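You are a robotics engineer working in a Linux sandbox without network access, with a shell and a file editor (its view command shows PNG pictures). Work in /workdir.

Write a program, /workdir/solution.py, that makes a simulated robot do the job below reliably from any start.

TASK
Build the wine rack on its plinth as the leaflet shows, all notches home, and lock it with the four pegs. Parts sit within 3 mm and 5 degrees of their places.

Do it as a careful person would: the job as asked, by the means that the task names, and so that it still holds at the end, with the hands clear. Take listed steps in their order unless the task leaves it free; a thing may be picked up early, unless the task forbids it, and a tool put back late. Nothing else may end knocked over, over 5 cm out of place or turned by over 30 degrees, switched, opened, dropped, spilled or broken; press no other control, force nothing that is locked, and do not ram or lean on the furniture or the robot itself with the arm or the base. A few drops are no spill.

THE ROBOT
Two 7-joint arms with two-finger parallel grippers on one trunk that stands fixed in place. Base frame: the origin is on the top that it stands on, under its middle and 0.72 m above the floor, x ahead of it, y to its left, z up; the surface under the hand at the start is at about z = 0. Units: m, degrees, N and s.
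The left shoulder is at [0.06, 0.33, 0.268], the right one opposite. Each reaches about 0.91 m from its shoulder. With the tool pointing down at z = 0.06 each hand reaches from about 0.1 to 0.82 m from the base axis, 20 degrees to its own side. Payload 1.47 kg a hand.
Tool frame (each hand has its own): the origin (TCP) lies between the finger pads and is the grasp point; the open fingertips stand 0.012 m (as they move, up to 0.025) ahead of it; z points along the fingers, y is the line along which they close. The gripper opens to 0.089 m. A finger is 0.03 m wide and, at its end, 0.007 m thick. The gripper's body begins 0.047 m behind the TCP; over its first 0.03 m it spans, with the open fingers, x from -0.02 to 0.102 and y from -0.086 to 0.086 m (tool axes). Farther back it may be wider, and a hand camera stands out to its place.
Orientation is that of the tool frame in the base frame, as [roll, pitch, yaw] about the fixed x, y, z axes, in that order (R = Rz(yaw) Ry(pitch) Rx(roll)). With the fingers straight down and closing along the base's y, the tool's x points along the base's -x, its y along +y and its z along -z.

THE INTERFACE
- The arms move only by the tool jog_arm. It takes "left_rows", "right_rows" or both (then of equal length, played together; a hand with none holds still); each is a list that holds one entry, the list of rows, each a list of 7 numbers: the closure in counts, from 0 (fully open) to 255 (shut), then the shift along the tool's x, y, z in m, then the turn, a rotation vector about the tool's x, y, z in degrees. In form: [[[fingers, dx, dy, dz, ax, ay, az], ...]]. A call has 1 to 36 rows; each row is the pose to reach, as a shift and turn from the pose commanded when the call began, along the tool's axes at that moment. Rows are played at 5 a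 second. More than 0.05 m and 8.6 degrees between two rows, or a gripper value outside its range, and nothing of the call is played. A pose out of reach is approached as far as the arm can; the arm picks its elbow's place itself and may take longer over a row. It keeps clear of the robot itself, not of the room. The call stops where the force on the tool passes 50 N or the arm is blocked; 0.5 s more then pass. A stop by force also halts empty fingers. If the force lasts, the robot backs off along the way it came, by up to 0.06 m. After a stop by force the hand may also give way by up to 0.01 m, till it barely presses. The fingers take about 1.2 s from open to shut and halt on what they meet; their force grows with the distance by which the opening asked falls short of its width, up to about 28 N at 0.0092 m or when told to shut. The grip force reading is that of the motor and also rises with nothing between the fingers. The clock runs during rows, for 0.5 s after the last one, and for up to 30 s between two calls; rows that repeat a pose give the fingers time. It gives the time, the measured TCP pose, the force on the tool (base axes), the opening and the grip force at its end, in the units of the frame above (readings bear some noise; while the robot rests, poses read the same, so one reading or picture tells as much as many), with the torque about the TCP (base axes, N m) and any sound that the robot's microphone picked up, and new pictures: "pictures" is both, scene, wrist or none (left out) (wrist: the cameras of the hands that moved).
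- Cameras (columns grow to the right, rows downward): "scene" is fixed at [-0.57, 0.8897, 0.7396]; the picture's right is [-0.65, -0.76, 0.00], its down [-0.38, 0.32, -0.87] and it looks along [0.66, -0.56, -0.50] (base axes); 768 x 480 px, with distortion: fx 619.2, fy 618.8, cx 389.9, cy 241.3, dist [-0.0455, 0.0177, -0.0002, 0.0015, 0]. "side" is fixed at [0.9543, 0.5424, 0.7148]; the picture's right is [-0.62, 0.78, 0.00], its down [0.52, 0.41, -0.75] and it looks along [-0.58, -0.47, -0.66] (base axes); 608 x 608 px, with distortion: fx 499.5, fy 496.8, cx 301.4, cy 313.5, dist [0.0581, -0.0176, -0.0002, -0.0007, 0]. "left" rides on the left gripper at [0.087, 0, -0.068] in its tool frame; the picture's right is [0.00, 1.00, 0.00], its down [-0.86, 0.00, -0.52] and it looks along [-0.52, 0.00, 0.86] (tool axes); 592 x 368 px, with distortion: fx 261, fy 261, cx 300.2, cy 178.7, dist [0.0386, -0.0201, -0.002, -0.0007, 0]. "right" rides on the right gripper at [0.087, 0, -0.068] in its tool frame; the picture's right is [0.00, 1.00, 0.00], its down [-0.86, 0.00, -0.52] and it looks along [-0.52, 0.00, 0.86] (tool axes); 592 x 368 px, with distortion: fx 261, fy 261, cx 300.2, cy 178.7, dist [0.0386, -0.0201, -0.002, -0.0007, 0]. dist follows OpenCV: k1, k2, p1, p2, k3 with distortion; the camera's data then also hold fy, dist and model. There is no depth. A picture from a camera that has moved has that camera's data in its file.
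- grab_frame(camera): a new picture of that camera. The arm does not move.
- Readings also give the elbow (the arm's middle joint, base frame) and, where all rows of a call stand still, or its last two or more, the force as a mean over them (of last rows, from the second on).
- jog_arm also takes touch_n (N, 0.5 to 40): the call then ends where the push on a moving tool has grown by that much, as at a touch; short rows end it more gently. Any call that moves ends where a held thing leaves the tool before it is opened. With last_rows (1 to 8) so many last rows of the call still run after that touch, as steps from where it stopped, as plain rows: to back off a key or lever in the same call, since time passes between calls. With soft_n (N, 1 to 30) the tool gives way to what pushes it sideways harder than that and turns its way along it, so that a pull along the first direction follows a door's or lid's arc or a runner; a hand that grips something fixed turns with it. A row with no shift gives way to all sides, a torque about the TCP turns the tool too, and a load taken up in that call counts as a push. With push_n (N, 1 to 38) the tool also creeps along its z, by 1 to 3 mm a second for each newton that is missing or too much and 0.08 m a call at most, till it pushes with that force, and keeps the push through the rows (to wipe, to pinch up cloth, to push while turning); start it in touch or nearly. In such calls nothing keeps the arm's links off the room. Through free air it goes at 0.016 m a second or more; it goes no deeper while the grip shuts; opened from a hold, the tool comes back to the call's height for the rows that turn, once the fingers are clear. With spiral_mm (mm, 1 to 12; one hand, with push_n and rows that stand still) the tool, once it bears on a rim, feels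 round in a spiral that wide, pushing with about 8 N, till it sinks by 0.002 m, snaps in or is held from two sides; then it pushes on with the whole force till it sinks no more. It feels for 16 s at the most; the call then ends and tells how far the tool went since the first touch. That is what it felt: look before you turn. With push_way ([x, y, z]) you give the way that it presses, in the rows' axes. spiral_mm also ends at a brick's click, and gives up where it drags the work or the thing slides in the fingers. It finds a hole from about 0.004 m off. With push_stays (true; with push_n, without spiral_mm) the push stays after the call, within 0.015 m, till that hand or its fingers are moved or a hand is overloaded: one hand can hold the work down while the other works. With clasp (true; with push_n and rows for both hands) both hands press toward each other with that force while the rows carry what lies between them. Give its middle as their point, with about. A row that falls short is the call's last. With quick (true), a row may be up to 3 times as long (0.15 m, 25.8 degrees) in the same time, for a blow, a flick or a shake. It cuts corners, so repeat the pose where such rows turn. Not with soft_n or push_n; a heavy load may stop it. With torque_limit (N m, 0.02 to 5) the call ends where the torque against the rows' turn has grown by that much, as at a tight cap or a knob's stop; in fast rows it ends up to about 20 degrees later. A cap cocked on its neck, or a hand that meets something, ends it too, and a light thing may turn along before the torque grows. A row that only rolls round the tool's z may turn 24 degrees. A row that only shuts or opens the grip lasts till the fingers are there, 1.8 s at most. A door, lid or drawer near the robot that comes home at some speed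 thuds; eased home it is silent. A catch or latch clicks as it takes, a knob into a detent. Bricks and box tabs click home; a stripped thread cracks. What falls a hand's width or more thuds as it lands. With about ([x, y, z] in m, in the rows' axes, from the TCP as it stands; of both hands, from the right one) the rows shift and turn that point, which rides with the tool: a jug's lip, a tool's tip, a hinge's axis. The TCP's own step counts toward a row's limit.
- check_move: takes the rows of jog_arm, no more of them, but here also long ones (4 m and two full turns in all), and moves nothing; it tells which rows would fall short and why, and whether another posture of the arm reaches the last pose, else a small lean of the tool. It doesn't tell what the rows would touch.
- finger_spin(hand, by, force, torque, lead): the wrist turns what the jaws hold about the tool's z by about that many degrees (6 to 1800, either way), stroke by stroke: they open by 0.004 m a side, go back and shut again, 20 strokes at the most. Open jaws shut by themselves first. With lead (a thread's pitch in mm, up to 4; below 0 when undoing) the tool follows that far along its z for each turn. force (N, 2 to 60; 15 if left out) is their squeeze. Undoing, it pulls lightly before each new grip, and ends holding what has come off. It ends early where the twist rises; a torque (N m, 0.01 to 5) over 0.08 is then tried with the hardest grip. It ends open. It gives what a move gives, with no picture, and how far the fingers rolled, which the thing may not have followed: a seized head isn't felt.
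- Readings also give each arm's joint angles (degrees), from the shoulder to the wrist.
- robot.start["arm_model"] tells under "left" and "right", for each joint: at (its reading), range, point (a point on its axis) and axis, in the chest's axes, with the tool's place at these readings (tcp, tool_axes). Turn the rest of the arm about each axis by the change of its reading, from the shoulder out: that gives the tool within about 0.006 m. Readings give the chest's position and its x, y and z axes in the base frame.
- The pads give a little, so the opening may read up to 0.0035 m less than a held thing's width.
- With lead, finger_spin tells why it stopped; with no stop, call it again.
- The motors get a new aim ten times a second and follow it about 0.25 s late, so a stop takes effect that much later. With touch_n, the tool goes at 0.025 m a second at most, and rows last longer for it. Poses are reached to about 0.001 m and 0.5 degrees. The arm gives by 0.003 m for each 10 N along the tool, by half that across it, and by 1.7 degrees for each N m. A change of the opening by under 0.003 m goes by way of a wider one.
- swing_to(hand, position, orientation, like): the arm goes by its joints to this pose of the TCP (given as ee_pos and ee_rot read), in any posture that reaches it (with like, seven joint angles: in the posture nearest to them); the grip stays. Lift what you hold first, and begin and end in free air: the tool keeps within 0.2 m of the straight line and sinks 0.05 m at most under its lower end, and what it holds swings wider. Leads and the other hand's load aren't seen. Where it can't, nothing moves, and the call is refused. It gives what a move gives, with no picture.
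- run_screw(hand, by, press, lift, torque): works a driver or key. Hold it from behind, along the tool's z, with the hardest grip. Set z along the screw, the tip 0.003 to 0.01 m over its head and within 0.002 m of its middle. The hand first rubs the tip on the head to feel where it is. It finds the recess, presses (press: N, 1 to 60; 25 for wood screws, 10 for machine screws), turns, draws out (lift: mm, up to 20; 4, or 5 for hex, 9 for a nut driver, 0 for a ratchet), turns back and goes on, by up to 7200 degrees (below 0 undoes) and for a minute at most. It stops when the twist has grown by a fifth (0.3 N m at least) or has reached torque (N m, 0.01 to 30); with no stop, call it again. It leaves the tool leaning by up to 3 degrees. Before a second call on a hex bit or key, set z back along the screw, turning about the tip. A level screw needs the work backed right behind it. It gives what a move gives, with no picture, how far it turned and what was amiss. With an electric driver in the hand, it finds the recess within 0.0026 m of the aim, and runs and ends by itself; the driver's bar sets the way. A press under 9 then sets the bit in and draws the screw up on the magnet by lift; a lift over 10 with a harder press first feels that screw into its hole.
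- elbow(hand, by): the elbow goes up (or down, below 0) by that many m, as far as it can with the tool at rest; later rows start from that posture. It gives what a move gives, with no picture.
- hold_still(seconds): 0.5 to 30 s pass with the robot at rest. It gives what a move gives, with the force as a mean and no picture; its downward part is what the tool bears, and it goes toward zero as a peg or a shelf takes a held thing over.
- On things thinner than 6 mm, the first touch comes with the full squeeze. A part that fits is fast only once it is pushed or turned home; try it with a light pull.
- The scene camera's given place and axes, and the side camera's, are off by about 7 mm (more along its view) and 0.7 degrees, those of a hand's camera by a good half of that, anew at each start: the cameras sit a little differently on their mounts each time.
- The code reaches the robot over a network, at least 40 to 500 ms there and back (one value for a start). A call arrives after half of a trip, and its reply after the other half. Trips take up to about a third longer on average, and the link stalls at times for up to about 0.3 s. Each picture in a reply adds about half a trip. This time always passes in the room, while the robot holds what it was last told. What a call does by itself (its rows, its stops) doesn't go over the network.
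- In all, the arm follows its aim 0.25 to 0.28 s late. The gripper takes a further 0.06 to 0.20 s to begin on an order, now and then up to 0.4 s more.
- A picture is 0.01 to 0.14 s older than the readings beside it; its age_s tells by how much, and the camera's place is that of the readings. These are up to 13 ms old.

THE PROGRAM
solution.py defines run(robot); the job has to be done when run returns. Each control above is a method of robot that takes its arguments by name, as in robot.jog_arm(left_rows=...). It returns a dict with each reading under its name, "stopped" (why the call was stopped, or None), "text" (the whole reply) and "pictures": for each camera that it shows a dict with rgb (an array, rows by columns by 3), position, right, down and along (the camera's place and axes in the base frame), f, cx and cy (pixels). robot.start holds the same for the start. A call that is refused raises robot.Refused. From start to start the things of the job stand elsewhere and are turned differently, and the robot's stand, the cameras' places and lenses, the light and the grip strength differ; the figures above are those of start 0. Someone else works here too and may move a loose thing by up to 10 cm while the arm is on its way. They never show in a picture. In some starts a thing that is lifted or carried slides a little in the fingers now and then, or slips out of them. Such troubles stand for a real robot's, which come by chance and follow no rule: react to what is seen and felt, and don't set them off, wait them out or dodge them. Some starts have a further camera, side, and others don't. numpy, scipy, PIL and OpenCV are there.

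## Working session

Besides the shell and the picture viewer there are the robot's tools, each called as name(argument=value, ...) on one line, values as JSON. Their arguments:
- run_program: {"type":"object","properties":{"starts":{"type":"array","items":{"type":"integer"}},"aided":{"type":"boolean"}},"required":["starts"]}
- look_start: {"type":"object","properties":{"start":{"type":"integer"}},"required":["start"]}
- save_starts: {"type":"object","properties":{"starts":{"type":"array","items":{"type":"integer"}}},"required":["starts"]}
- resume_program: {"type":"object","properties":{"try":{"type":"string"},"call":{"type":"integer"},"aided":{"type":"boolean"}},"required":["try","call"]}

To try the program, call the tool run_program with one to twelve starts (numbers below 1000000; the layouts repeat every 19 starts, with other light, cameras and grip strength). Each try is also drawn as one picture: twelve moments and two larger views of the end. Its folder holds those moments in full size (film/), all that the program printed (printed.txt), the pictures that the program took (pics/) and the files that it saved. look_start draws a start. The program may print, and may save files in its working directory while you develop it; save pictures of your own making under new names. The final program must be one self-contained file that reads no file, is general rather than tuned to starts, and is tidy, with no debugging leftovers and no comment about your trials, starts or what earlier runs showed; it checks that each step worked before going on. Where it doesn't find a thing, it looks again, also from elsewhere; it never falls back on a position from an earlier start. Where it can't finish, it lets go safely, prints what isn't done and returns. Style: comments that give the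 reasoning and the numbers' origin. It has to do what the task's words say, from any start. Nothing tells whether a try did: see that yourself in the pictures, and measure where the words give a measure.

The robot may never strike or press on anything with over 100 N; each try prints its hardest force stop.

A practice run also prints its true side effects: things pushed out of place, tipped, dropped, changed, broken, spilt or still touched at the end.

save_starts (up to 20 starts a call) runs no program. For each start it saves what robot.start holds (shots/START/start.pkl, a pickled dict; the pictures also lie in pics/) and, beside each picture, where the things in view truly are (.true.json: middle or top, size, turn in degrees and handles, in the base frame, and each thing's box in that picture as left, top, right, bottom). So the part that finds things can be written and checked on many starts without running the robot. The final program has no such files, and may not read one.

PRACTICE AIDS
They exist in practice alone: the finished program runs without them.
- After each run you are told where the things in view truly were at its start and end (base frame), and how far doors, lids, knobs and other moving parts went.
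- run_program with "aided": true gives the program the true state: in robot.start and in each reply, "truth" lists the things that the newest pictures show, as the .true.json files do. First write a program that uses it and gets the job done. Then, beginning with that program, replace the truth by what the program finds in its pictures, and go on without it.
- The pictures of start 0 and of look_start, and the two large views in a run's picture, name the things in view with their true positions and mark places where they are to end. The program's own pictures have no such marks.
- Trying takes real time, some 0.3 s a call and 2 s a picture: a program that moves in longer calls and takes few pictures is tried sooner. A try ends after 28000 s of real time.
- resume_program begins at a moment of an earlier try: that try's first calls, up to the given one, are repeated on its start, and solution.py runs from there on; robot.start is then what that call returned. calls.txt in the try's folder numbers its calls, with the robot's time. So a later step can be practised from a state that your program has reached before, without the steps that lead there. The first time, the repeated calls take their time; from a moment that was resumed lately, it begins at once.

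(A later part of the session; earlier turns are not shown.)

```bash
cd /workdir; cat src/00*.py 2>/dev/null; cat src/10_math.py src/30_shapes.py
```

```text
import collections
import contextlib
import functools
import itertools
import math

import cv2
import numpy as np
from scipy.linalg import block_diag
from scipy.spatial import KDTree
from scipy.spatial.transform import Rotation

X, Y, Z = np.eye(3)
HANDS = ("left", "right")


# ---------------------------------------------------------------- poses
# A pose is a 4 x 4 matrix; lengths are in metres, angles in degrees unless a name says otherwise.

def pose(position=(0, 0, 0), rotation=np.eye(3)):
    t = np.eye(4)
    t[:3, :3], t[:3, 3] = rotation, position
    return t


def shift(x=0.0, y=0.0, z=0.0):
    return pose((x, y, z))


def turn(axis, degrees):
    return pose(rotation=cv2.Rodrigues(np.asarray(axis, float) * math.radians(degrees))[0])


def twist(v):
    """The pose for a small motion: v holds a shift and a rotation vector in radians."""
    return pose(v[:3], cv2.Rodrigues(np.array(v[3:], float))[0])


def untwist(t):
    return np.r_[t[:3, 3], Rotation.from_matrix(t[:3, :3]).as_rotvec()]


def inverse(t):
    return pose(-t[:3, :3].T @ t[:3, 3], t[:3, :3].T)


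def apply(t, points):
    return np.asarray(points, float) @ t[:3, :3].T + t[:3, 3]


def apply_all(poses, points):
    poses = np.asarray(poses)
    return points @ poses[:, :3, :3].transpose(0, 2, 1) + poses[:, None, :3, 3]


def unit(v):
    return v / np.maximum(np.linalg.norm(v, axis=-1, keepdims=True), 1e-12)


def sind(degrees):
    return math.sin(math.radians(degrees))


def cosd(degrees):
    return math.cos(math.radians(degrees))


def flat(x, y, z, yaw):
    return shift(x, y, z) @ turn(Z, yaw)


def yaw_of(t):
    return math.degrees(math.atan2(t[1, 0], t[0, 0]))


def wrap(degrees, period=360.0):
    return (degrees + period / 2) % period - period / 2


def apart(a, b):
    """Distance and angle between two poses."""
    v = untwist(inverse(a) @ b)
    return np.linalg.norm(v[:3]), math.degrees(np.linalg.norm(v[3:]))


def blend(a, b, share):
    return a @ twist(untwist(inverse(a) @ b) * share)


def other(hand):
    return HANDS[1 - HANDS.index(hand)]


DOWN = pose(rotation=np.diag([1.0, -1.0, -1.0]))  # fingers straight down, hand camera toward +x


# ---------------------------------------------------------------- the things
# All sizes were measured in rectified close-ups from the hand cameras. A wooden part has x along it, y across
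# its thickness and z up, with the origin in the middle of its lower side.

THICK = 0.014
NOTCH_WIDTH, NOTCH_DEPTH = 0.0146, 0.0105
RAIL_SPAN, SIDE_SPAN = 0.148, 0.065  # from the middle to the notches, on a rail and on the short parts
PLINTH_TOP, GROOVE_FLOOR = 0.021, 0.013
HOLDER_FLOOR = 0.006
PEG_SHAFT, PEG_HEAD, PEG_RADIUS = 0.040, 0.014, 0.009
LEAFLET_UP = np.array([0, 0.5, 0.866])


def line_marks(a, b, face, other_face, step):
    """Marks along a straight edge: rows of point, direction and the normals of the two faces that meet there."""
    a, b = np.array(a, float), np.array(b, float)
    count = max(2, round(np.linalg.norm(b - a) / step))
    return [np.r_[a + (b - a) * (i + 0.7) / (count + 0.4), unit(b - a), face, other_face] for i in range(count)]


def prism_marks(outline, y0, y1, step):
    """Marks on the edges of an outline in x and z (counter-clockwise) that is drawn out from y0 to y1."""
    corners = np.array([(x, 0.0, z) for x, z in outline])
    normals = np.cross(Y, unit(np.roll(corners, -1, 0) - corners))
    marks = []
    for a, b, normal, before in zip(corners, np.roll(corners, -1, 0), normals, np.roll(normals, 1, 0)):
        marks += line_marks(a + y0 * Y, b + y0 * Y, normal, -Y, step)
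        marks += line_marks(a + y1 * Y, b + y1 * Y, normal, Y, step)
        if normal @ before < 0.9:  # a real corner, not a facet of a curve
            marks += line_marks(a + y0 * Y, a + y1 * Y, normal, before, min(step, (y1 - y0) / 3))
    return marks


def box_marks(box, step):
    x0, x1, y0, y1, z0, z1 = box
    return prism_marks([(x0, z0), (x1, z0), (x1, z1), (x0, z1)], y0, y1, step)


def hole_marks(x, y, z, radius=0.004):
    outward = [np.array([math.cos(a), math.sin(a), 0]) for a in np.arange(8) * np.pi / 4]
    return [np.r_[np.array([x, y, z]) + radius * d, np.cross(Z, d), Z, -d] for d in outward]


class Shape:
    """A kind of thing: its colour, marks on its edges for the cameras, and boxes that fill it."""

    def __init__(self, name, colour, marks, boxes):
        self.name, self.colour, self.marks = name, colour, np.array(marks)
        self.boxes = np.array(boxes, float).reshape(-1, 3, 2)
        self.low, self.high = self.boxes[..., 0].min(0), self.boxes[..., 1].max(0)
        self.middle, self.bounds = (self.low + self.high) / 2, np.c_[self.low, self.high]

    def marks_from(self, eye):
        return self.marks[(((eye - self.marks[:, :3])[:, None] * self.marks[:, 6:].reshape(-1, 2, 3)).sum(2) > 0).any(1)]

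    def distance(self, points):
        """Distance of points in the shape's own frame from it, below zero inside."""
        over = np.maximum(self.boxes[..., 0] - points[..., None, :], points[..., None, :] - self.boxes[..., 1])
        return (np.linalg.norm(np.maximum(over, 0), axis=-1) + np.minimum(over.max(-1), 0)).min(-1)

    def telling(self):
        """The part with only those marks that tell its top from its bottom."""
        flipped = self.marks[:, :6] * (1, 1, -1, 1, 1, -1) + self.high[2] * np.eye(6)[2]
        near = np.linalg.norm(self.marks[:, None, :3] - flipped[:, :3], axis=-1) < 0.005
        alike = abs(self.marks[:, 3:6] @ flipped[:, 3:].T) > 0.9
        return Shape(self.name, self.colour, self.marks[~(near & alike).any(1)], self.boxes)

    def balls(self):
        """Balls (x, y, z, radius) that stand for the part while it is carried."""
        xs = np.linspace(self.low[0] + 0.006, self.high[0] - 0.006, round(self.high[0] / 0.009))
        zs = np.linspace(0.006, self.high[2] - 0.006, round(self.high[2] / 0.02) + 1)
        points = np.array([(x, 0, z) for x in xs for z in zs])
        points = points[self.distance(points) < 0]
        return np.c_[points, np.full(len(points), THICK / 2)]


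class Peg(Shape):
    """Round about z, with the origin under the head and the tip toward -z."""

    OUTLINE = np.array([(0, -0.0395), (0.0024, -0.0395), (0.0036, -0.030), (0.0036, 0), (PEG_RADIUS, 0),
                        (PEG_RADIUS, 0.0115), (0.0065, PEG_HEAD), (0, PEG_HEAD)])  # radius and height

    def __init__(self):
        head = [(-x, x, -y, y, 0, z) for x, y, z in ((0.0084, 0.0032, 0.0115), (0.0032, 0.0084, 0.0115),
                                                     (0.0063, 0.0063, 0.0115), (0.0046, 0.0046, PEG_HEAD))]
        super().__init__("peg", "yellow", [], [(-0.0025, 0.0025, -0.0025, 0.0025, -PEG_SHAFT, 0)] + head)

    def marks_from(self, eye):
        """A round thing's outline moves with the eye: two lines along shaft and head, and stretches of the rims."""
        toward = unit(eye * (1, 1, 0))
        side, marks = np.cross(Z, toward), []
        if np.linalg.norm(eye[:2]) > 0.3 * abs(eye[2]):  # seen end on, the lines shrink to nothing
            for ((r0, z0), (r1, z1)), s in itertools.product(self.OUTLINE[[[1, 2], [2, 3], [4, 5]]], (side, -side)):
                marks += line_marks(r0 * s + z0 * Z, r1 * s + z1 * Z, toward, unit(s - 0.5 * toward), 0.003)
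        normals = unit(np.diff(self.OUTLINE, axis=0)[:, ::-1] * (1, -1))
        for i in (1, 4, 5, 6):
            for angle in np.linspace(0, 2 * np.pi, 8 if i == 1 else 18, endpoint=False):
                section = np.array([toward * math.cos(angle) + side * math.sin(angle), Z])
                point, faces = self.OUTLINE[i] @ section, normals[i - 1:i + 1] @ section
                if np.prod(faces @ (eye - point)) < 0:  # one face shows and the other does not
                    marks.append(np.r_[point, np.cross(Z, section[0]), faces.ravel()])
        return np.reshape(marks, (-1, 12))

    def balls(self):
        return np.array([(0, 0, 0.007, 0.009)] + [(0, 0, z, 0.0037) for z in np.linspace(-0.036, -0.004, 6)])


def wooden_part(name, colour, half, height, span, below, above, bevel=False, scallops=(), holes=False):
    """A board of the kit, from its half length and height and what is cut into it."""
    a, b = span - NOTCH_WIDTH / 2, span + NOTCH_WIDTH / 2
    lower = [(a, 0), (a, NOTCH_DEPTH), (b, NOTCH_DEPTH), (b, 0)] if below else []
    upper = [(b, height), (b, height - NOTCH_DEPTH), (a, height - NOTCH_DEPTH), (a, height)] if above else []
    end = [(half, 0), (half, height - 0.010), (half - 0.0118, height)] if bevel else [(half, 0), (half, height)]
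    right = lower + end + upper
    radius, rim = 0.0408, 0.0353  # a scallop is 70.6 mm wide and 20.3 mm deep
    arcs = [(c + x, height - 0.0203 + radius - math.sqrt(radius ** 2 - x * x))
            for c in scallops for x in np.linspace(rim, -rim, 7)]
    marks = prism_marks(right + arcs + [(-x, z) for x, z in right[::-1]], -THICK / 2, THICK / 2, 0.008)
    web = (NOTCH_DEPTH * below, height - NOTCH_DEPTH * above)
    pieces = [(-a, a, 0, height - 0.020 * bool(scallops))]
    for s in (-1, 1):
        pieces += [(*sorted((s * a, s * b)), *web), (*sorted((s * b, s * half)), 0, height - 0.005 * bevel)]
        if scallops:
            pieces += [(*sorted((s * x0, s * x1)), 0, z) for x0, x1, z in
                       ((0.0353, 0.0538, height), (0.025, 0.064, 0.032), (0.1244, a, height), (0.114, a, 0.032))]
        if holes:
            marks += hole_marks(s * span, 0, web[1])
    return Shape(name, colour, marks, [(x0, x1, -THICK / 2, THICK / 2, z0, z1) for x0, x1, z0, z1 in pieces])


def plinth_shape():
    """x runs along the rails. The grooves are 15 x 181 mm."""
    marks = box_marks((-0.178, 0.178, -0.104, 0.104, 0, PLINTH_TOP), 0.012)
    boxes = [(-0.178, 0.178, -0.104, 0.104, 0, GROOVE_FLOOR), (-0.1404, 0.1404, -0.104, 0.104, 0, PLINTH_TOP)]
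    for s in (-1, 1):
        boxes += [(*sorted((s * 0.1556, s * 0.178)), -0.104, 0.104, 0, PLINTH_TOP),
                  (-0.178, 0.178, *sorted((s * 0.0906, s * 0.104)), 0, PLINTH_TOP)]
        for t in (-1, 1):
            x, y = s * RAIL_SPAN, t * 0.0906
            marks += line_marks((x - 0.0076, y, PLINTH_TOP), (x + 0.0076, y, PLINTH_TOP), Z, -t * Y, 0.005)
    return Shape("plinth", "yellow", marks, boxes)


def leaflet_shape():
    """A 423 x 305 mm board that leans back (toward +y) at 60 degrees from its lower edge, on a foot."""
    up = LEAFLET_UP
    face, half, top = np.cross(X, up), 0.2115 * X, 0.305 * up
    marks = line_marks(-half, half, face, -up, 0.02) + line_marks(top - half, top + half, face, up, 0.02)
    marks += line_marks(half, top + half, face, X, 0.02) + line_marks(-half, top - half, face, -X, 0.02)
    boxes = [(-0.212, 0.212, z * 0.577, 0.192 - 0.13 * z, z, z + 0.0102) for z in np.arange(26) * 0.0102]
    return Shape("leaflet", "white", marks, boxes)


def bench_shape():
    """The table (1.30 x 0.78 m) with the wall and its moulding at its +x end and the 0.15 m partition on its +y side.

    Behind the partition there is another table, whose things are lower than it."""
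    marks = line_marks((-0.65, -0.391, 0), (0.65, -0.391, 0), Z, -Y, 0.04)
    marks += line_marks((-0.65, 0.391, 0), (0.65, 0.391, 0), Z, Y, 0.04)
    marks += line_marks((-0.65, -0.391, 0), (-0.65, 0.391, 0), Z, -X, 0.04)
    marks += line_marks((0.65, -0.391, 0), (0.65, 0.391, 0), Z, X, 0.04)
    return Shape("bench", "table", marks, [(-0.65, 0.65, -0.391, 0.391, -0.2, 0), (-0.65, 0.66, 0.391, 0.41, 0, 0.15),
                                           (0.70, 1.0, -2, 2, -0.2, 2), (0.675, 1.0, -2, 2, 0.22, 0.34),
                                           (-0.65, 0.66, 0.41, 1.0, -0.2, 0.0)])


def holder_shape(name, slots, pitch, lug_at, lug_top):
    """A plate with two rows of lugs (16 mm wide, at y = +-lug_at) between which parts stand."""
    half, side = (slots - 1) * pitch / 2 + 0.016, lug_at + 0.008
    boxes = [(-half, half, -side, side, 0, HOLDER_FLOOR)]
    walls = [-half] + [(i - (slots - 1) / 2) * pitch + s * 0.0082 for i in range(slots) for s in (-1, 1)] + [half]
    boxes += [(x0, x1, y - 0.008, y + 0.008, HOLDER_FLOOR, lug_top)
              for x0, x1 in zip(walls[::2], walls[1::2]) for y in (-lug_at, lug_at)]
    marks = box_marks(boxes[0], 0.015) + [m for b in boxes[1:] for m in box_marks(b, 0.02) if m[2] > lug_top - 1e-6]
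    return Shape(name, "grey", marks, boxes)


RUNNER = wooden_part("runner", "red", 0.090, 0.030, SIDE_SPAN, False, True)
PANEL = wooden_part("side panel", "red", 0.090, 0.106, SIDE_SPAN, True, True)
BAR = wooden_part("top bar", "brown", 0.090, 0.034, SIDE_SPAN, True, False, bevel=True, holes=True)
RAIL = wooden_part("rail", "yellow", 0.172, 0.044, RAIL_SPAN, True, True, scallops=(0.0891, 0, -0.0891), holes=True)
PEG, PLINTH, LEAFLET, BENCH = Peg(), plinth_shape(), leaflet_shape(), bench_shape()
BLOCK = Shape("peg block", "grey", box_marks((-0.1, 0.1, -0.014, 0.014, 0, 0.032), 0.012),
              [(-0.1, 0.1, -0.014, 0.014, 0, 0.032)])
HOLDERS = (holder_shape("rail holder", 6, 0.042, 0.092, 0.017), holder_shape("bar holder", 4, 0.042, 0.042, 0.014),
           holder_shape("panel holder", 4, 0.052, 0.042, 0.028))
LAYERS = (RUNNER, RAIL, PANEL, RAIL, PANEL, RAIL, BAR)  # steps 2 to 8 of the leaflet, two parts each


class Body:
    """One thing in the room. Once it is built in, it has the plinth as its base and moves with that."""

    def __init__(self, shape, where, base=None):
        self.shape, self.base, self.pose = shape, base, where

    @property
    def pose(self):
        return self.on_base if self.base is None else self.base.pose @ self.on_base

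    @pose.setter
    def pose(self, where):
        self.on_base = where if self.base is None else inverse(self.base.pose) @ where

    @property
    def middle(self):
        return apply(self.pose, self.shape.middle)

    def distance(self, points):
        return self.shape.distance(apply(inverse(self.pose), points))

    def __str__(self):
        return "%s at (%.3f, %.3f, %.3f)" % (self.shape.name, *self.middle)
```

```bash
cd /workdir; cat src/40_motion.py
```

```text
# ---------------------------------------------------------------- the robot's own shape, as balls (x, y, z, radius)

OPEN = 0.0888
# The camera mast between the arms: foot, bracket and the pole that leans backward.
MAST = np.array([(0, 0, z, r) for z, r in ((0.008, 0.052), (0.034, 0.051), (0.06, 0.04))]
                + [(x, y, 0.09, 0.016) for x in np.arange(-0.009, 0.06, 0.016) for y in (-0.017, 0, 0.017)]
                + [(x, 0, 0.095, 0.04) for x in (-0.1, -0.07, -0.04)]
                + [(-0.26 * (z - 0.12), 0, z, 0.03) for z in np.arange(0.12, 0.8, 0.035)])


def tip_ahead(gap):
    """How far the fingertips stand ahead of the TCP: each swings on a 55 mm link, upright at an 18 mm gap."""
    return math.sqrt(0.055 ** 2 - (gap / 2 - 0.009) ** 2) - 0.0299


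def counts_for(gap):
    return float(np.clip(255 * (1 - gap / 0.089), 0, 255))


def finger_boxes(gap):
    """Pads (7 mm thick), their backs (13 mm) and the knuckles, in the tool's frame."""
    tip, g = tip_ahead(gap), gap / 2
    sizes = ((0.016, g, g + 0.007, tip - 0.040, tip), (0.010, g, g + 0.013, tip - 0.040, tip - 0.011),
             (0.015, g + 0.002, g + 0.018, tip - 0.070, tip - 0.037), (0.009, g + 0.01, g + 0.036, tip - 0.07, tip - 0.046))
    return np.array([[(-x, x), sorted((s * y0, s * y1)), (z0, z1)] for x, y0, y1, z0, z1 in sizes for s in (-1, 1)])


@functools.lru_cache(256)
def hand_balls(gap):
    tip, g = tip_ahead(gap), gap / 2
    balls = [(0.092, 0, -0.083, 0.024), (0.06, 0, -0.105, 0.014), (-0.045, 0, -0.09, 0.023), (-0.045, 0, -0.11, 0.023)]
    for s in (-1, 1):
        balls += [(x, s * (g + 0.0035), tip - back, 0.0035) for x in (-0.012, -0.004, 0.004, 0.012)
                  for back in (0.0035, 0.011, 0.02, 0.03)]
        balls += [(x, s * (g + 0.006), tip - back, 0.0015) for x in (-0.014, 0.014) for back in (0.0012, 0.009, 0.018)]
        balls += [(x, s * (g + 0.007), tip - back, 0.0065) for x in (-0.004, 0.004) for back in (0.016, 0.026, 0.036)]
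        balls += [(x, s * (g + 0.0115), tip - back, 0.002) for x in (-0.0085, 0.0085) for back in (0.0125, 0.021)]
        balls += [(x, s * (g + 0.010), tip - back, 0.010) for x in (-0.006, 0.006) for back in (0.047, 0.06)]
        balls += [(0, s * (g + 0.026), tip - 0.058, 0.011), (0, s * (0.042 + 0.6 * g), -0.045, 0.018)]
        balls += [(x, s * y, -0.062, 0.018) for x in (-0.013, 0.013) for y in (0.013, 0.039)]
        balls += [(0, s * 0.021, z, 0.037) for z in (-0.095, -0.135)]
    return np.array(balls)


def arm_balls(arm):
    """Balls on the links at zero, and the link of each. The joint housings bulge to one side by up to 0.13 m.

    The rows are for the right arm. The left one is its mirror image, as the way of its first axis shows."""
    shoulder, elbow, wrist = arm.points[[1, 3, 5]]
    rows = [(0, shoulder, 0, (-0.005, 0.07), 0, 0.056), (1, shoulder, 0, (0, 0.072), 0.065, 0.053),
            (1, shoulder, 0, (0, 0.072), 0.13, 0.053), (1, shoulder, 0, (0,), 0.185, 0.050),
            (2, shoulder, 0.015, (0,), 0.24, 0.050), (2, elbow, 0, (0.01, -0.04, -0.085), 0, 0.055),
            (3, elbow, -0.045, (0, -0.075), 0.045, 0.055), (3, elbow, -0.0775, (0, -0.04), 0.095, 0.052),
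            (4, wrist, 0, (0,), -0.18, 0.046), (4, wrist, 0, (-0.01,), -0.125, 0.046),
            (4, wrist, 0, (-0.045,), -0.065, 0.047), (4, wrist, 0, (0, -0.055), 0, 0.047),
            (5, wrist, -0.04, (0,), 0, 0.046), (5, wrist, -0.076, (0,), -0.01, 0.05),
            (5, wrist, -0.076, (0,), 0.04, 0.045), (5, wrist, -0.076, (0,), 0.085, 0.05)]
    side = arm.axes[0, 2]
    balls = np.array([(link, *(origin + (x, side * y, z)), r) for link, origin, x, ys, z, r in rows for y in ys])
    return balls[:, 1:], balls[:, 0].astype(int)


def column_balls(arm):
    """A shoulder and the column under it, with its flange and the plugs behind it."""
    x, y, _ = arm.shoulder
    return np.array([(x, y, z, 0.052) for z in np.arange(0.02, 0.24, 0.035)] + [(x - 0.07, y, 0.02, 0.03), (*arm.shoulder, 0.07)]
                    + [(x + 0.052 * math.cos(a), y + 0.052 * math.sin(a), 0, 0.013) for a in np.arange(0, 6.2, 0.35)])


def between_balls(centres, radii, balls):
    """Least gap of each set of balls (n, m, 3) from fixed balls."""
    square = (centres ** 2).sum(-1)[..., None] + (balls[:, :3] ** 2).sum(-1) - 2 * centres @ balls[:, :3].T
    return (np.sqrt(np.maximum(square, 0)) - radii[:, None] - balls[:, 3]).min((1, 2))


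class Trouble(Exception):
    """A step did not work; the text says what was seen or felt."""


class Blocked(Trouble):
    """An arm did not get to where it was to go; all else is as it was."""


class Mover:
    """Moves the arms through a room of known bodies without touching them."""

    ROOM = 0.022  # kept free on the way: the balls' fit, the bodies' places and the arm's lag are each good to 7 mm

    def __init__(self, robot):
        self.robot, self.last = robot, robot.start
        chest = pose(robot.start["chest position"], np.round(robot.start["chest axes"]).T)
        self.arms = {h: Arm(robot.start["arm_model"][h], chest) for h in HANDS}
        self.arm_balls = {h: arm_balls(self.arms[h]) for h in HANDS}
        columns = {h: column_balls(self.arms[h]) for h in HANDS}
        self.trunk = np.vstack([MAST, *columns.values()])
        # The robot itself stops a hand about 27 mm short of either column. Only an arm's own links may come nearer.
        self.fixed = {h: np.vstack([MAST, columns[h], columns[other(h)] + (0, 0, 0, 0.027)]) for h in HANDS}
        self.barred = np.vstack(list(self.fixed.values()))
        self.counts = {h: counts_for(self.gap(h)) for h in HANDS}
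        self.held = {h: None for h in HANDS}  # (body, its pose in the tool's frame)
        self.bodies, self.lost = [], []  # a lost thing keeps the pose where it was last known
        self.shunned = []  # (hand, posture) that were planned for and did not work out
        self.random = np.random.default_rng(0)

    # ---- readings

    def tool(self, hand):
        rotation = Rotation.from_euler("xyz", self.last[hand + "_ee_rot"], degrees=True).as_matrix()
        return pose(self.last[hand + "_ee_pos"], rotation)

    def joints(self, hand):
        return np.array(self.last[hand + "_joint angles"], float)

    def gap(self, hand):
        return float(self.last[hand + "_finger_gap"])

    def force(self, hand):
        return np.array(self.last[hand + "_wrist_force"], float)

    def torque(self, hand):
        return np.array(self.last[hand + "_ft_torque"], float)

    def record(self, reply):
        """Keeps a call's readings, and breaks off the step if they show that a load is gone."""
        self.last = reply
        for hand, load in self.held.items():
            if load and (self.gap(hand) < 0.004 or "%s hand): the held thing left" % hand in (reply["stopped"] or "")):
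                load[0].pose, self.held[hand] = self.tool(hand) @ load[1], None
                self.lose(load[0])
                raise Trouble("the %s slipped out of the %s hand" % (load[0], hand))

    def lose(self, body):
        self.bodies.remove(body)
        self.lost.append(body)

    @contextlib.contextmanager
    def attempt(self, hand, posture):
        """Sees to it that a posture which leads to trouble is not planned for again."""
        try:
            yield
        except Trouble:
            self.shunned.append((hand, posture))
            raise

    # ---- clearance

    def balls(self, hand, postures, gap=None, load=None):
        """Centres (n, m, 3) and radii of an arm's balls, with the hand and its load; and how many are the arm's."""
        links = self.arms[hand].links(postures)
        on_arm, link = self.arm_balls[hand]
        on_tool = hand_balls(self.gap(hand) if gap is None else gap)
        if load is not None:
            carried = load[0].shape.balls
            on_tool = np.vstack([on_tool, np.c_[apply(load[1], carried[:, :3]), carried[:, 3]]])
        tools = links[:, 6] @ self.arms[hand].tool
        centres = [np.einsum("nmij,mj->nmi", links[:, link, :3, :3], on_arm[:, :3]) + links[..., :3, 3][:, link],
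                   apply_all(tools, on_tool[:, :3])]
        return np.concatenate(centres, 1), np.r_[on_arm[:, 3], on_tool[:, 3]], len(on_arm)

    def balls_now(self, hand):
        centres, radii, _ = self.balls(hand, self.joints(hand), load=self.held[hand])
        return np.c_[centres[0], radii]

    def gaps(self, centres, radii, skip=()):
        """The least gap of each set of balls (n, m, 3) from the bodies that are in neither hand; 40 mm at most."""
        least = np.full(len(centres), 0.04)
        low, high = centres.min((0, 1)), centres.max((0, 1))
        middle, span = (low + high) / 2, np.linalg.norm(high - low) / 2 + radii.max() + 0.04
        for body in self.bodies:
            if body in skip or any(h and body is h[0] for h in self.held.values()):
                continue
            where, shape = body.pose, body.shape
            local = (middle - where[:3, 3]) @ where[:3, :3]
            if np.maximum(shape.low - local, local - shape.high).max() < span:
                local = (centres - where[:3, 3]) @ where[:3, :3]
                which, ball = np.nonzero(np.maximum(shape.low - local, local - shape.high).max(-1) < radii + 0.04)
                np.minimum.at(least, which, shape.distance(local[which, ball]) - radii[ball])
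        return least

    def clearance(self, hand, postures, gap=None, load=None, skip=(), idle=False, grow=1.0):
        """For each posture the least gap to the bodies, the robot's fixed parts and, with `idle`, the other arm."""
        centres, radii, on_arm = self.balls(hand, postures, gap, load)
        link = self.arm_balls[hand][1]
        least = self.gaps(centres, radii * grow, (*skip, load and load[0]))
        if load:  # it gets 15 mm more room underneath, since it may slide down in the fingers
            carried = slice(-len(load[0].shape.balls), None)
            least = np.minimum(least, self.gaps(centres[:, carried] - 0.025 * Z, radii[carried], (*skip, load[0])) + 0.01)
        outer = np.r_[link >= 2, np.ones(len(radii) - on_arm, bool)]
        least = np.minimum(least, between_balls(centres[:, outer], radii[outer] * grow, self.fixed[hand]))
        for own in np.flatnonzero(link <= 1):  # the hand and its load against the arm's own shoulder and upper arm
            gaps = np.linalg.norm(centres[:, on_arm:] - centres[:, own, None], axis=-1) - radii[on_arm:] - radii[own]
            least = np.minimum(least, gaps.min(1))
        if idle:  # 8 mm more, since the robot refuses a way that its own check finds too near
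            least = np.minimum(least, between_balls(centres, radii, self.balls_now(other(hand))) - 0.008)
        return least

    # ---- ways by the joints

    @staticmethod
    def steps(a, b):
        """Postures from a to b, about 20 mm apart at the hand."""
        count = int(abs(b - a) @ (0.6, 0.6, 0.5, 0.5, 0.3, 0.3, 0.2) / 1.5) + 2
        return np.linspace(a, b, count)

    def route(self, hand, start, goal, load=None, idle=False):
        """Postures by which to get from one to another with straight joint moves, or None.

        The direct way is tried first, then ever wider detours."""
        gaps = functools.partial(self.clearance, hand, load=load, idle=idle)
        ends = gaps(np.array([start, goal]))
        if ends[1] < 0:
            return None
        nodes, known = [start, goal], {}
        floors = [min(self.ROOM, end - 0.002) for end in ends]  # a tight end may be left, but not made tighter

        def free(i, j):
            if (i, j) not in known:
                way = self.steps(nodes[i], nodes[j])
                along = np.minimum(np.arange(len(way)) / 5, 1)
                need = self.ROOM - np.maximum((self.ROOM - floors[i]) * (1 - along), (self.ROOM - floors[j]) * (1 - along[::-1]))
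                quarters = [k for k in (2, 0, 1, 3) if k < len(way)]
                known[i, j] = known[j, i] = all((gaps(way[k::4]) >= need[k::4]).all() for k in quarters)
            return known[i, j]

        for extra in self._detours(hand, start, goal):
            if len(extra):
                nodes += list(extra[gaps(extra) >= self.ROOM])
                floors += [self.ROOM] * (len(nodes) - len(floors))
            for _ in range(40):
                path = self._shortest(np.array(nodes), known)
                if path is None:
                    break
                if all(free(i, j) for i, j in zip(path, path[1:])):
                    return [nodes[i] for i in path]
        return None

    def _detours(self, hand, start, goal):
        """Sets of postures over the way between two others: none, then raised ones, drawn-in ones and random ones.

        In this order a load stays as low as it can, and over the bench, which matters should it fall."""
        arm, way = self.arms[hand], np.linspace(start, goal, 4)
        yield []
        for rises in ((0.06, 0.12), (0.19, 0.28, 0.37)):
            raised = [arm.posture(shift(z=rise) @ tool, q) for q, tool in zip(way, arm.forward(way)) for rise in rises]
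            yield np.array([q for q in raised if q is not None])
        bends = (-10, 90), (-25, 115), (-45, 135), (10, 60)
        for scattered in (False, True, True):
            extra = [[q[0], lean, 0, bend, q[4] * (not scattered), 180 - lean - bend, q[6]]
                     for q in np.linspace(start, goal, 3) for lean, bend in bends]
            if scattered:
                extra = np.array(extra * 2) + self.random.normal(size=(24, 7)) * (25, 12, 0, 12, 10, 20, 50)
            extra = np.clip(extra, arm.limits[:, 0] + 8, arm.limits[:, 1] - 8)
            extra[:, 5] = np.clip(extra[:, 5], 30, 135)
            yield extra

    @staticmethod
    def _shortest(nodes, known):
        """The shortest chain from node 0 to node 1 over links that are not known to be blocked."""
        cost = np.linalg.norm((nodes[:, None] - nodes) * (1, 1, 1, 1, 0.5, 0.5, 0.3), axis=-1) + 15
        for (i, j), free in known.items():
            if not free:
                cost[i, j] = np.inf
        total, before = np.r_[0, np.full(len(nodes) - 1, np.inf)], np.zeros(len(nodes), int)
        for _ in range(5):
            reach = total[:, None] + cost
            better = reach.min(0) < total
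            total[better], before[better] = reach.min(0)[better], reach.argmin(0)[better]
        if not np.isfinite(total[1]):
            return None
        path = [1]
        while path[-1]:
            path.append(before[path[-1]])
        return path[::-1]

    def retire(self, hand, balls):
        """Takes an arm to a drawn-in or raised posture that is well clear of some balls, on its own side if it can."""
        self.withdraw(hand)
        now, load = self.joints(hand), self.held[hand]
        # With the upper arm upright, the first and third joint would share an axis and the robot could trade them.
        bends = [(-40, 125), (-20, 110), (-55, 120), (12, 110), (-25, 75), (12, 70)] + [(-30, 50), (12, 45)] * (load is None)
        rests = np.array([(q1, lean, 0, bend, 0, min(180 - lean - bend, 130), np.clip(now[6], -100, 100))
                          for q1 in range(-110, 71, 20) for lean, bend in bends], float)
        rests = rests[self.clearance(hand, rests, load=load, idle=True) > 0.025]
        centres, radii, _ = self.balls(hand, rests, load=load)
        shoulder = (self.arm_balls[hand][1] < 2).sum()  # this can only turn, so it is judged apart from the rest
        room = np.minimum(between_balls(centres[:, :shoulder], radii[:shoulder], balls), 0.05)
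        room += np.minimum(between_balls(centres[:, shoulder:], radii[shoulder:], balls), 0.16)
        rests = rests[np.argsort(abs(rests - now).sum(1) / 4000 + np.maximum(rests[:, 0], 0) / 2000 - room)]
        for rest in rests[np.sort(np.unique(rests[:, 0], return_index=True)[1])][:6]:  # the best for each heading
            way = self.route(hand, now, rest, load, idle=True)
            if way is not None:
                return self.follow(hand, way)
        return None

    def clear_way(self, hand, goal, then, sight):
        """A route to a posture, with the other arm taken off it, off the postures `then` and off the balls `sight`."""
        load, idle = self.held[hand], other(hand)
        way = self.route(hand, self.joints(hand), goal, load)
        if way is None:
            return None
        postures = np.vstack([goal, *then] + [self.steps(a, b)[::2] for a, b in zip(way, way[1:])])
        centres, radii, _ = self.balls(hand, postures, load=load)
        big = radii > 0.006
        swept = np.c_[centres[:, big].reshape(-1, 3), np.tile(radii[big], len(centres))]
        swept = swept[np.unique(np.round(swept / 0.025), axis=0, return_index=True)[1]]  # one ball to a 25 mm cell
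        swept = np.vstack([swept, *sight])
        if between_balls(*self.balls(idle, self.joints(idle), load=self.held[idle])[:2], swept)[0] < 0.06:
            self.retire(idle, swept)
        room = between_balls(centres, radii, self.balls_now(idle))
        if room[:len(then) + 1].min() < 0.012:
            return None
        return way if room.min() > 0.03 else self.route(hand, self.joints(hand), goal, load, idle=True)

    def go(self, hand, goal, then=(), sight=(), yields=True):
        """Takes an arm to a posture. If the other arm `yields`, it makes way for that and the postures in `then`."""
        self.withdraw(hand)
        if yields:
            way = self.clear_way(hand, goal, then, sight)
            if way is None:  # this arm may be what hems the other in, or be in a corner itself
                self.retire(hand, self.balls_now(other(hand)))
                way = self.clear_way(hand, goal, then, sight)
        else:
            way = self.route(hand, self.joints(hand), goal, self.held[hand], idle=True)
        if way is None:
            self.shunned.append((hand, goal))
            raise Blocked("no free way for the %s arm" % hand)
        self.follow(hand, way)

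    def withdraw(self, hand):
        """A hand that is close to things first leaves them in a straight line: along the fingers, or a load upward."""
        load, tool = self.held[hand], self.tool(hand)
        best, way = self.clearance(hand, self.joints(hand), load=load)[0] + 0.002, None
        directions = [Z, unit(Z - tool[:3, 2])] if load else [-tool[:3, 2], unit(Z - tool[:3, 2]), Z]
        for distance, direction in itertools.product((0.04, 0.08), directions):
            if best > 0.014:
                break
            postures = self.line_postures(hand, [shift(*(direction * distance * s)) @ tool for s in (0.3, 0.6, 1)], self.joints(hand))
            gaps = [-1] if postures is None else self.clearance(hand, postures, load=load)
            if gaps[-1] > best and min(gaps) > min(best, 0.003) - 0.003:
                best, way = gaps[-1], direction * distance
        if way is not None:
            self.slide(hand, way, pace=0.015)

    def follow(self, hand, way):
        for a, b in zip(way, way[1:]):
            self._swing(hand, a, b)

    def _swing(self, hand, a, b):
        """One straight joint move, in hops. From afar the robot's solver may miss the posture that is asked for and
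        take another, the more so the straighter the wrist is. A hop of a few degrees that it refuses is jogged."""
        if abs(a - b).max() < 0.3:
            return
        way = np.linspace(a, b, 9)
        tools = self.arms[hand].forward(way)
        arc, turned = tools[:, :3, 3], sum(apart(s, t)[1] for s, t in zip(tools, tools[1:]))
        bulge = np.linalg.norm(arc - np.linspace(arc[0], arc[-1], 9), axis=1).max()
        short = max(turned, abs(a - b).max()) < np.clip(1.6 * min(a[5], b[5]), 30, 95)
        if short and bulge < 0.12 and arc[:, 2].min() > arc[[0, -1], 2].min() - 0.03:  # well inside swing_to's bounds
            angles = Rotation.from_matrix(tools[-1, :3, :3]).as_euler("xyz", degrees=True)
            try:
                self.record(self.robot.swing_to(hand=hand, position=arc[-1].tolist(), orientation=angles.tolist(), like=b.tolist()))
                self.note("   hop", hand, a.round(), b.round(), (self.joints(hand) - b).round())
            except self.robot.Refused:
                self.note("  refused", a, b)
                short = abs(a - b).max() < 12
                if short:
                    self.line(hand, tools[-1])
            if short:
                if self.last["stopped"] or abs(self.joints(hand) - b).max() > 35:
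                    self.shunned.append((hand, b))
                    raise Blocked("the %s arm did not get to its posture: %s" % (hand, self.last["stopped"]))
                return
        self._swing(hand, a, way[4])
        self._swing(hand, way[4], b)

    # ---- straight moves of the tool

    def line_postures(self, hand, tools, near=None):
        """Postures that follow tool poses without a jump, or None."""
        out = []
        for tool in tools:
            q = self.arms[hand].posture(tool, out[-1] if out else near)
            if q is None or (out and abs(q - out[-1]).max() > 45):
                return None
            out.append(q)
        return np.array(out)

    def jog(self, hand, changes, **options):
        """Plays changes of the tool's pose (twists from where the call begins). Returns why it ended early, or None."""
        rows = [[self.counts[hand], *v[:3].tolist(), *np.degrees(v[3:]).tolist()] for v in changes]
        self.record(self.robot.jog_arm(**{hand + "_rows": [rows]}, **options))
        return self.last["stopped"] or ("out of reach" if "out of reach" in self.last["text"] else None)

    def step(self, hand, change=np.eye(4), gap=None, pace=0.03, rest=0, **options):
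        """Moves the tool straight by a change of pose in its own axes, `pace` metres to a row."""
        if gap is not None:
            self.counts[hand] = counts_for(gap)
        v = untwist(change)
        count = min(36 - rest, max(1, math.ceil(max(np.linalg.norm(v[:3]) / pace, np.linalg.norm(v[3:]) / math.radians(6)))))
        return self.jog(hand, [v * min(i, count) / count for i in range(1, count + rest + 1)], **options)

    def line(self, hand, target, **options):
        """The same, to a pose. Counting from the measured pose takes out the arm's own lasting error."""
        return self.step(hand, inverse(self.tool(hand)) @ target, **options)

    def slide(self, hand, way, **options):
        """The same, by a shift in the base's axes."""
        return self.line(hand, shift(*way) @ self.tool(hand), **options)

    def creep(self, hand, target, away, distances, **options):
        """Nears a pose in stages, from the direction `away`.

        Each move ends about 0.5 mm off at random, on top of a lasting error. So each stage corrects by ever less
        of what the one before has shown, which comes to the mean of them all."""
        planned = None
        for number, distance in enumerate(distances, 1):
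            start = self.tool(hand) if planned is None else blend(planned, self.tool(hand), 1 / number)
            planned = shift(*(away * distance)) @ target
            stopped = self.step(hand, inverse(start) @ planned, **options)
            if stopped:
                return stopped
        return None
```

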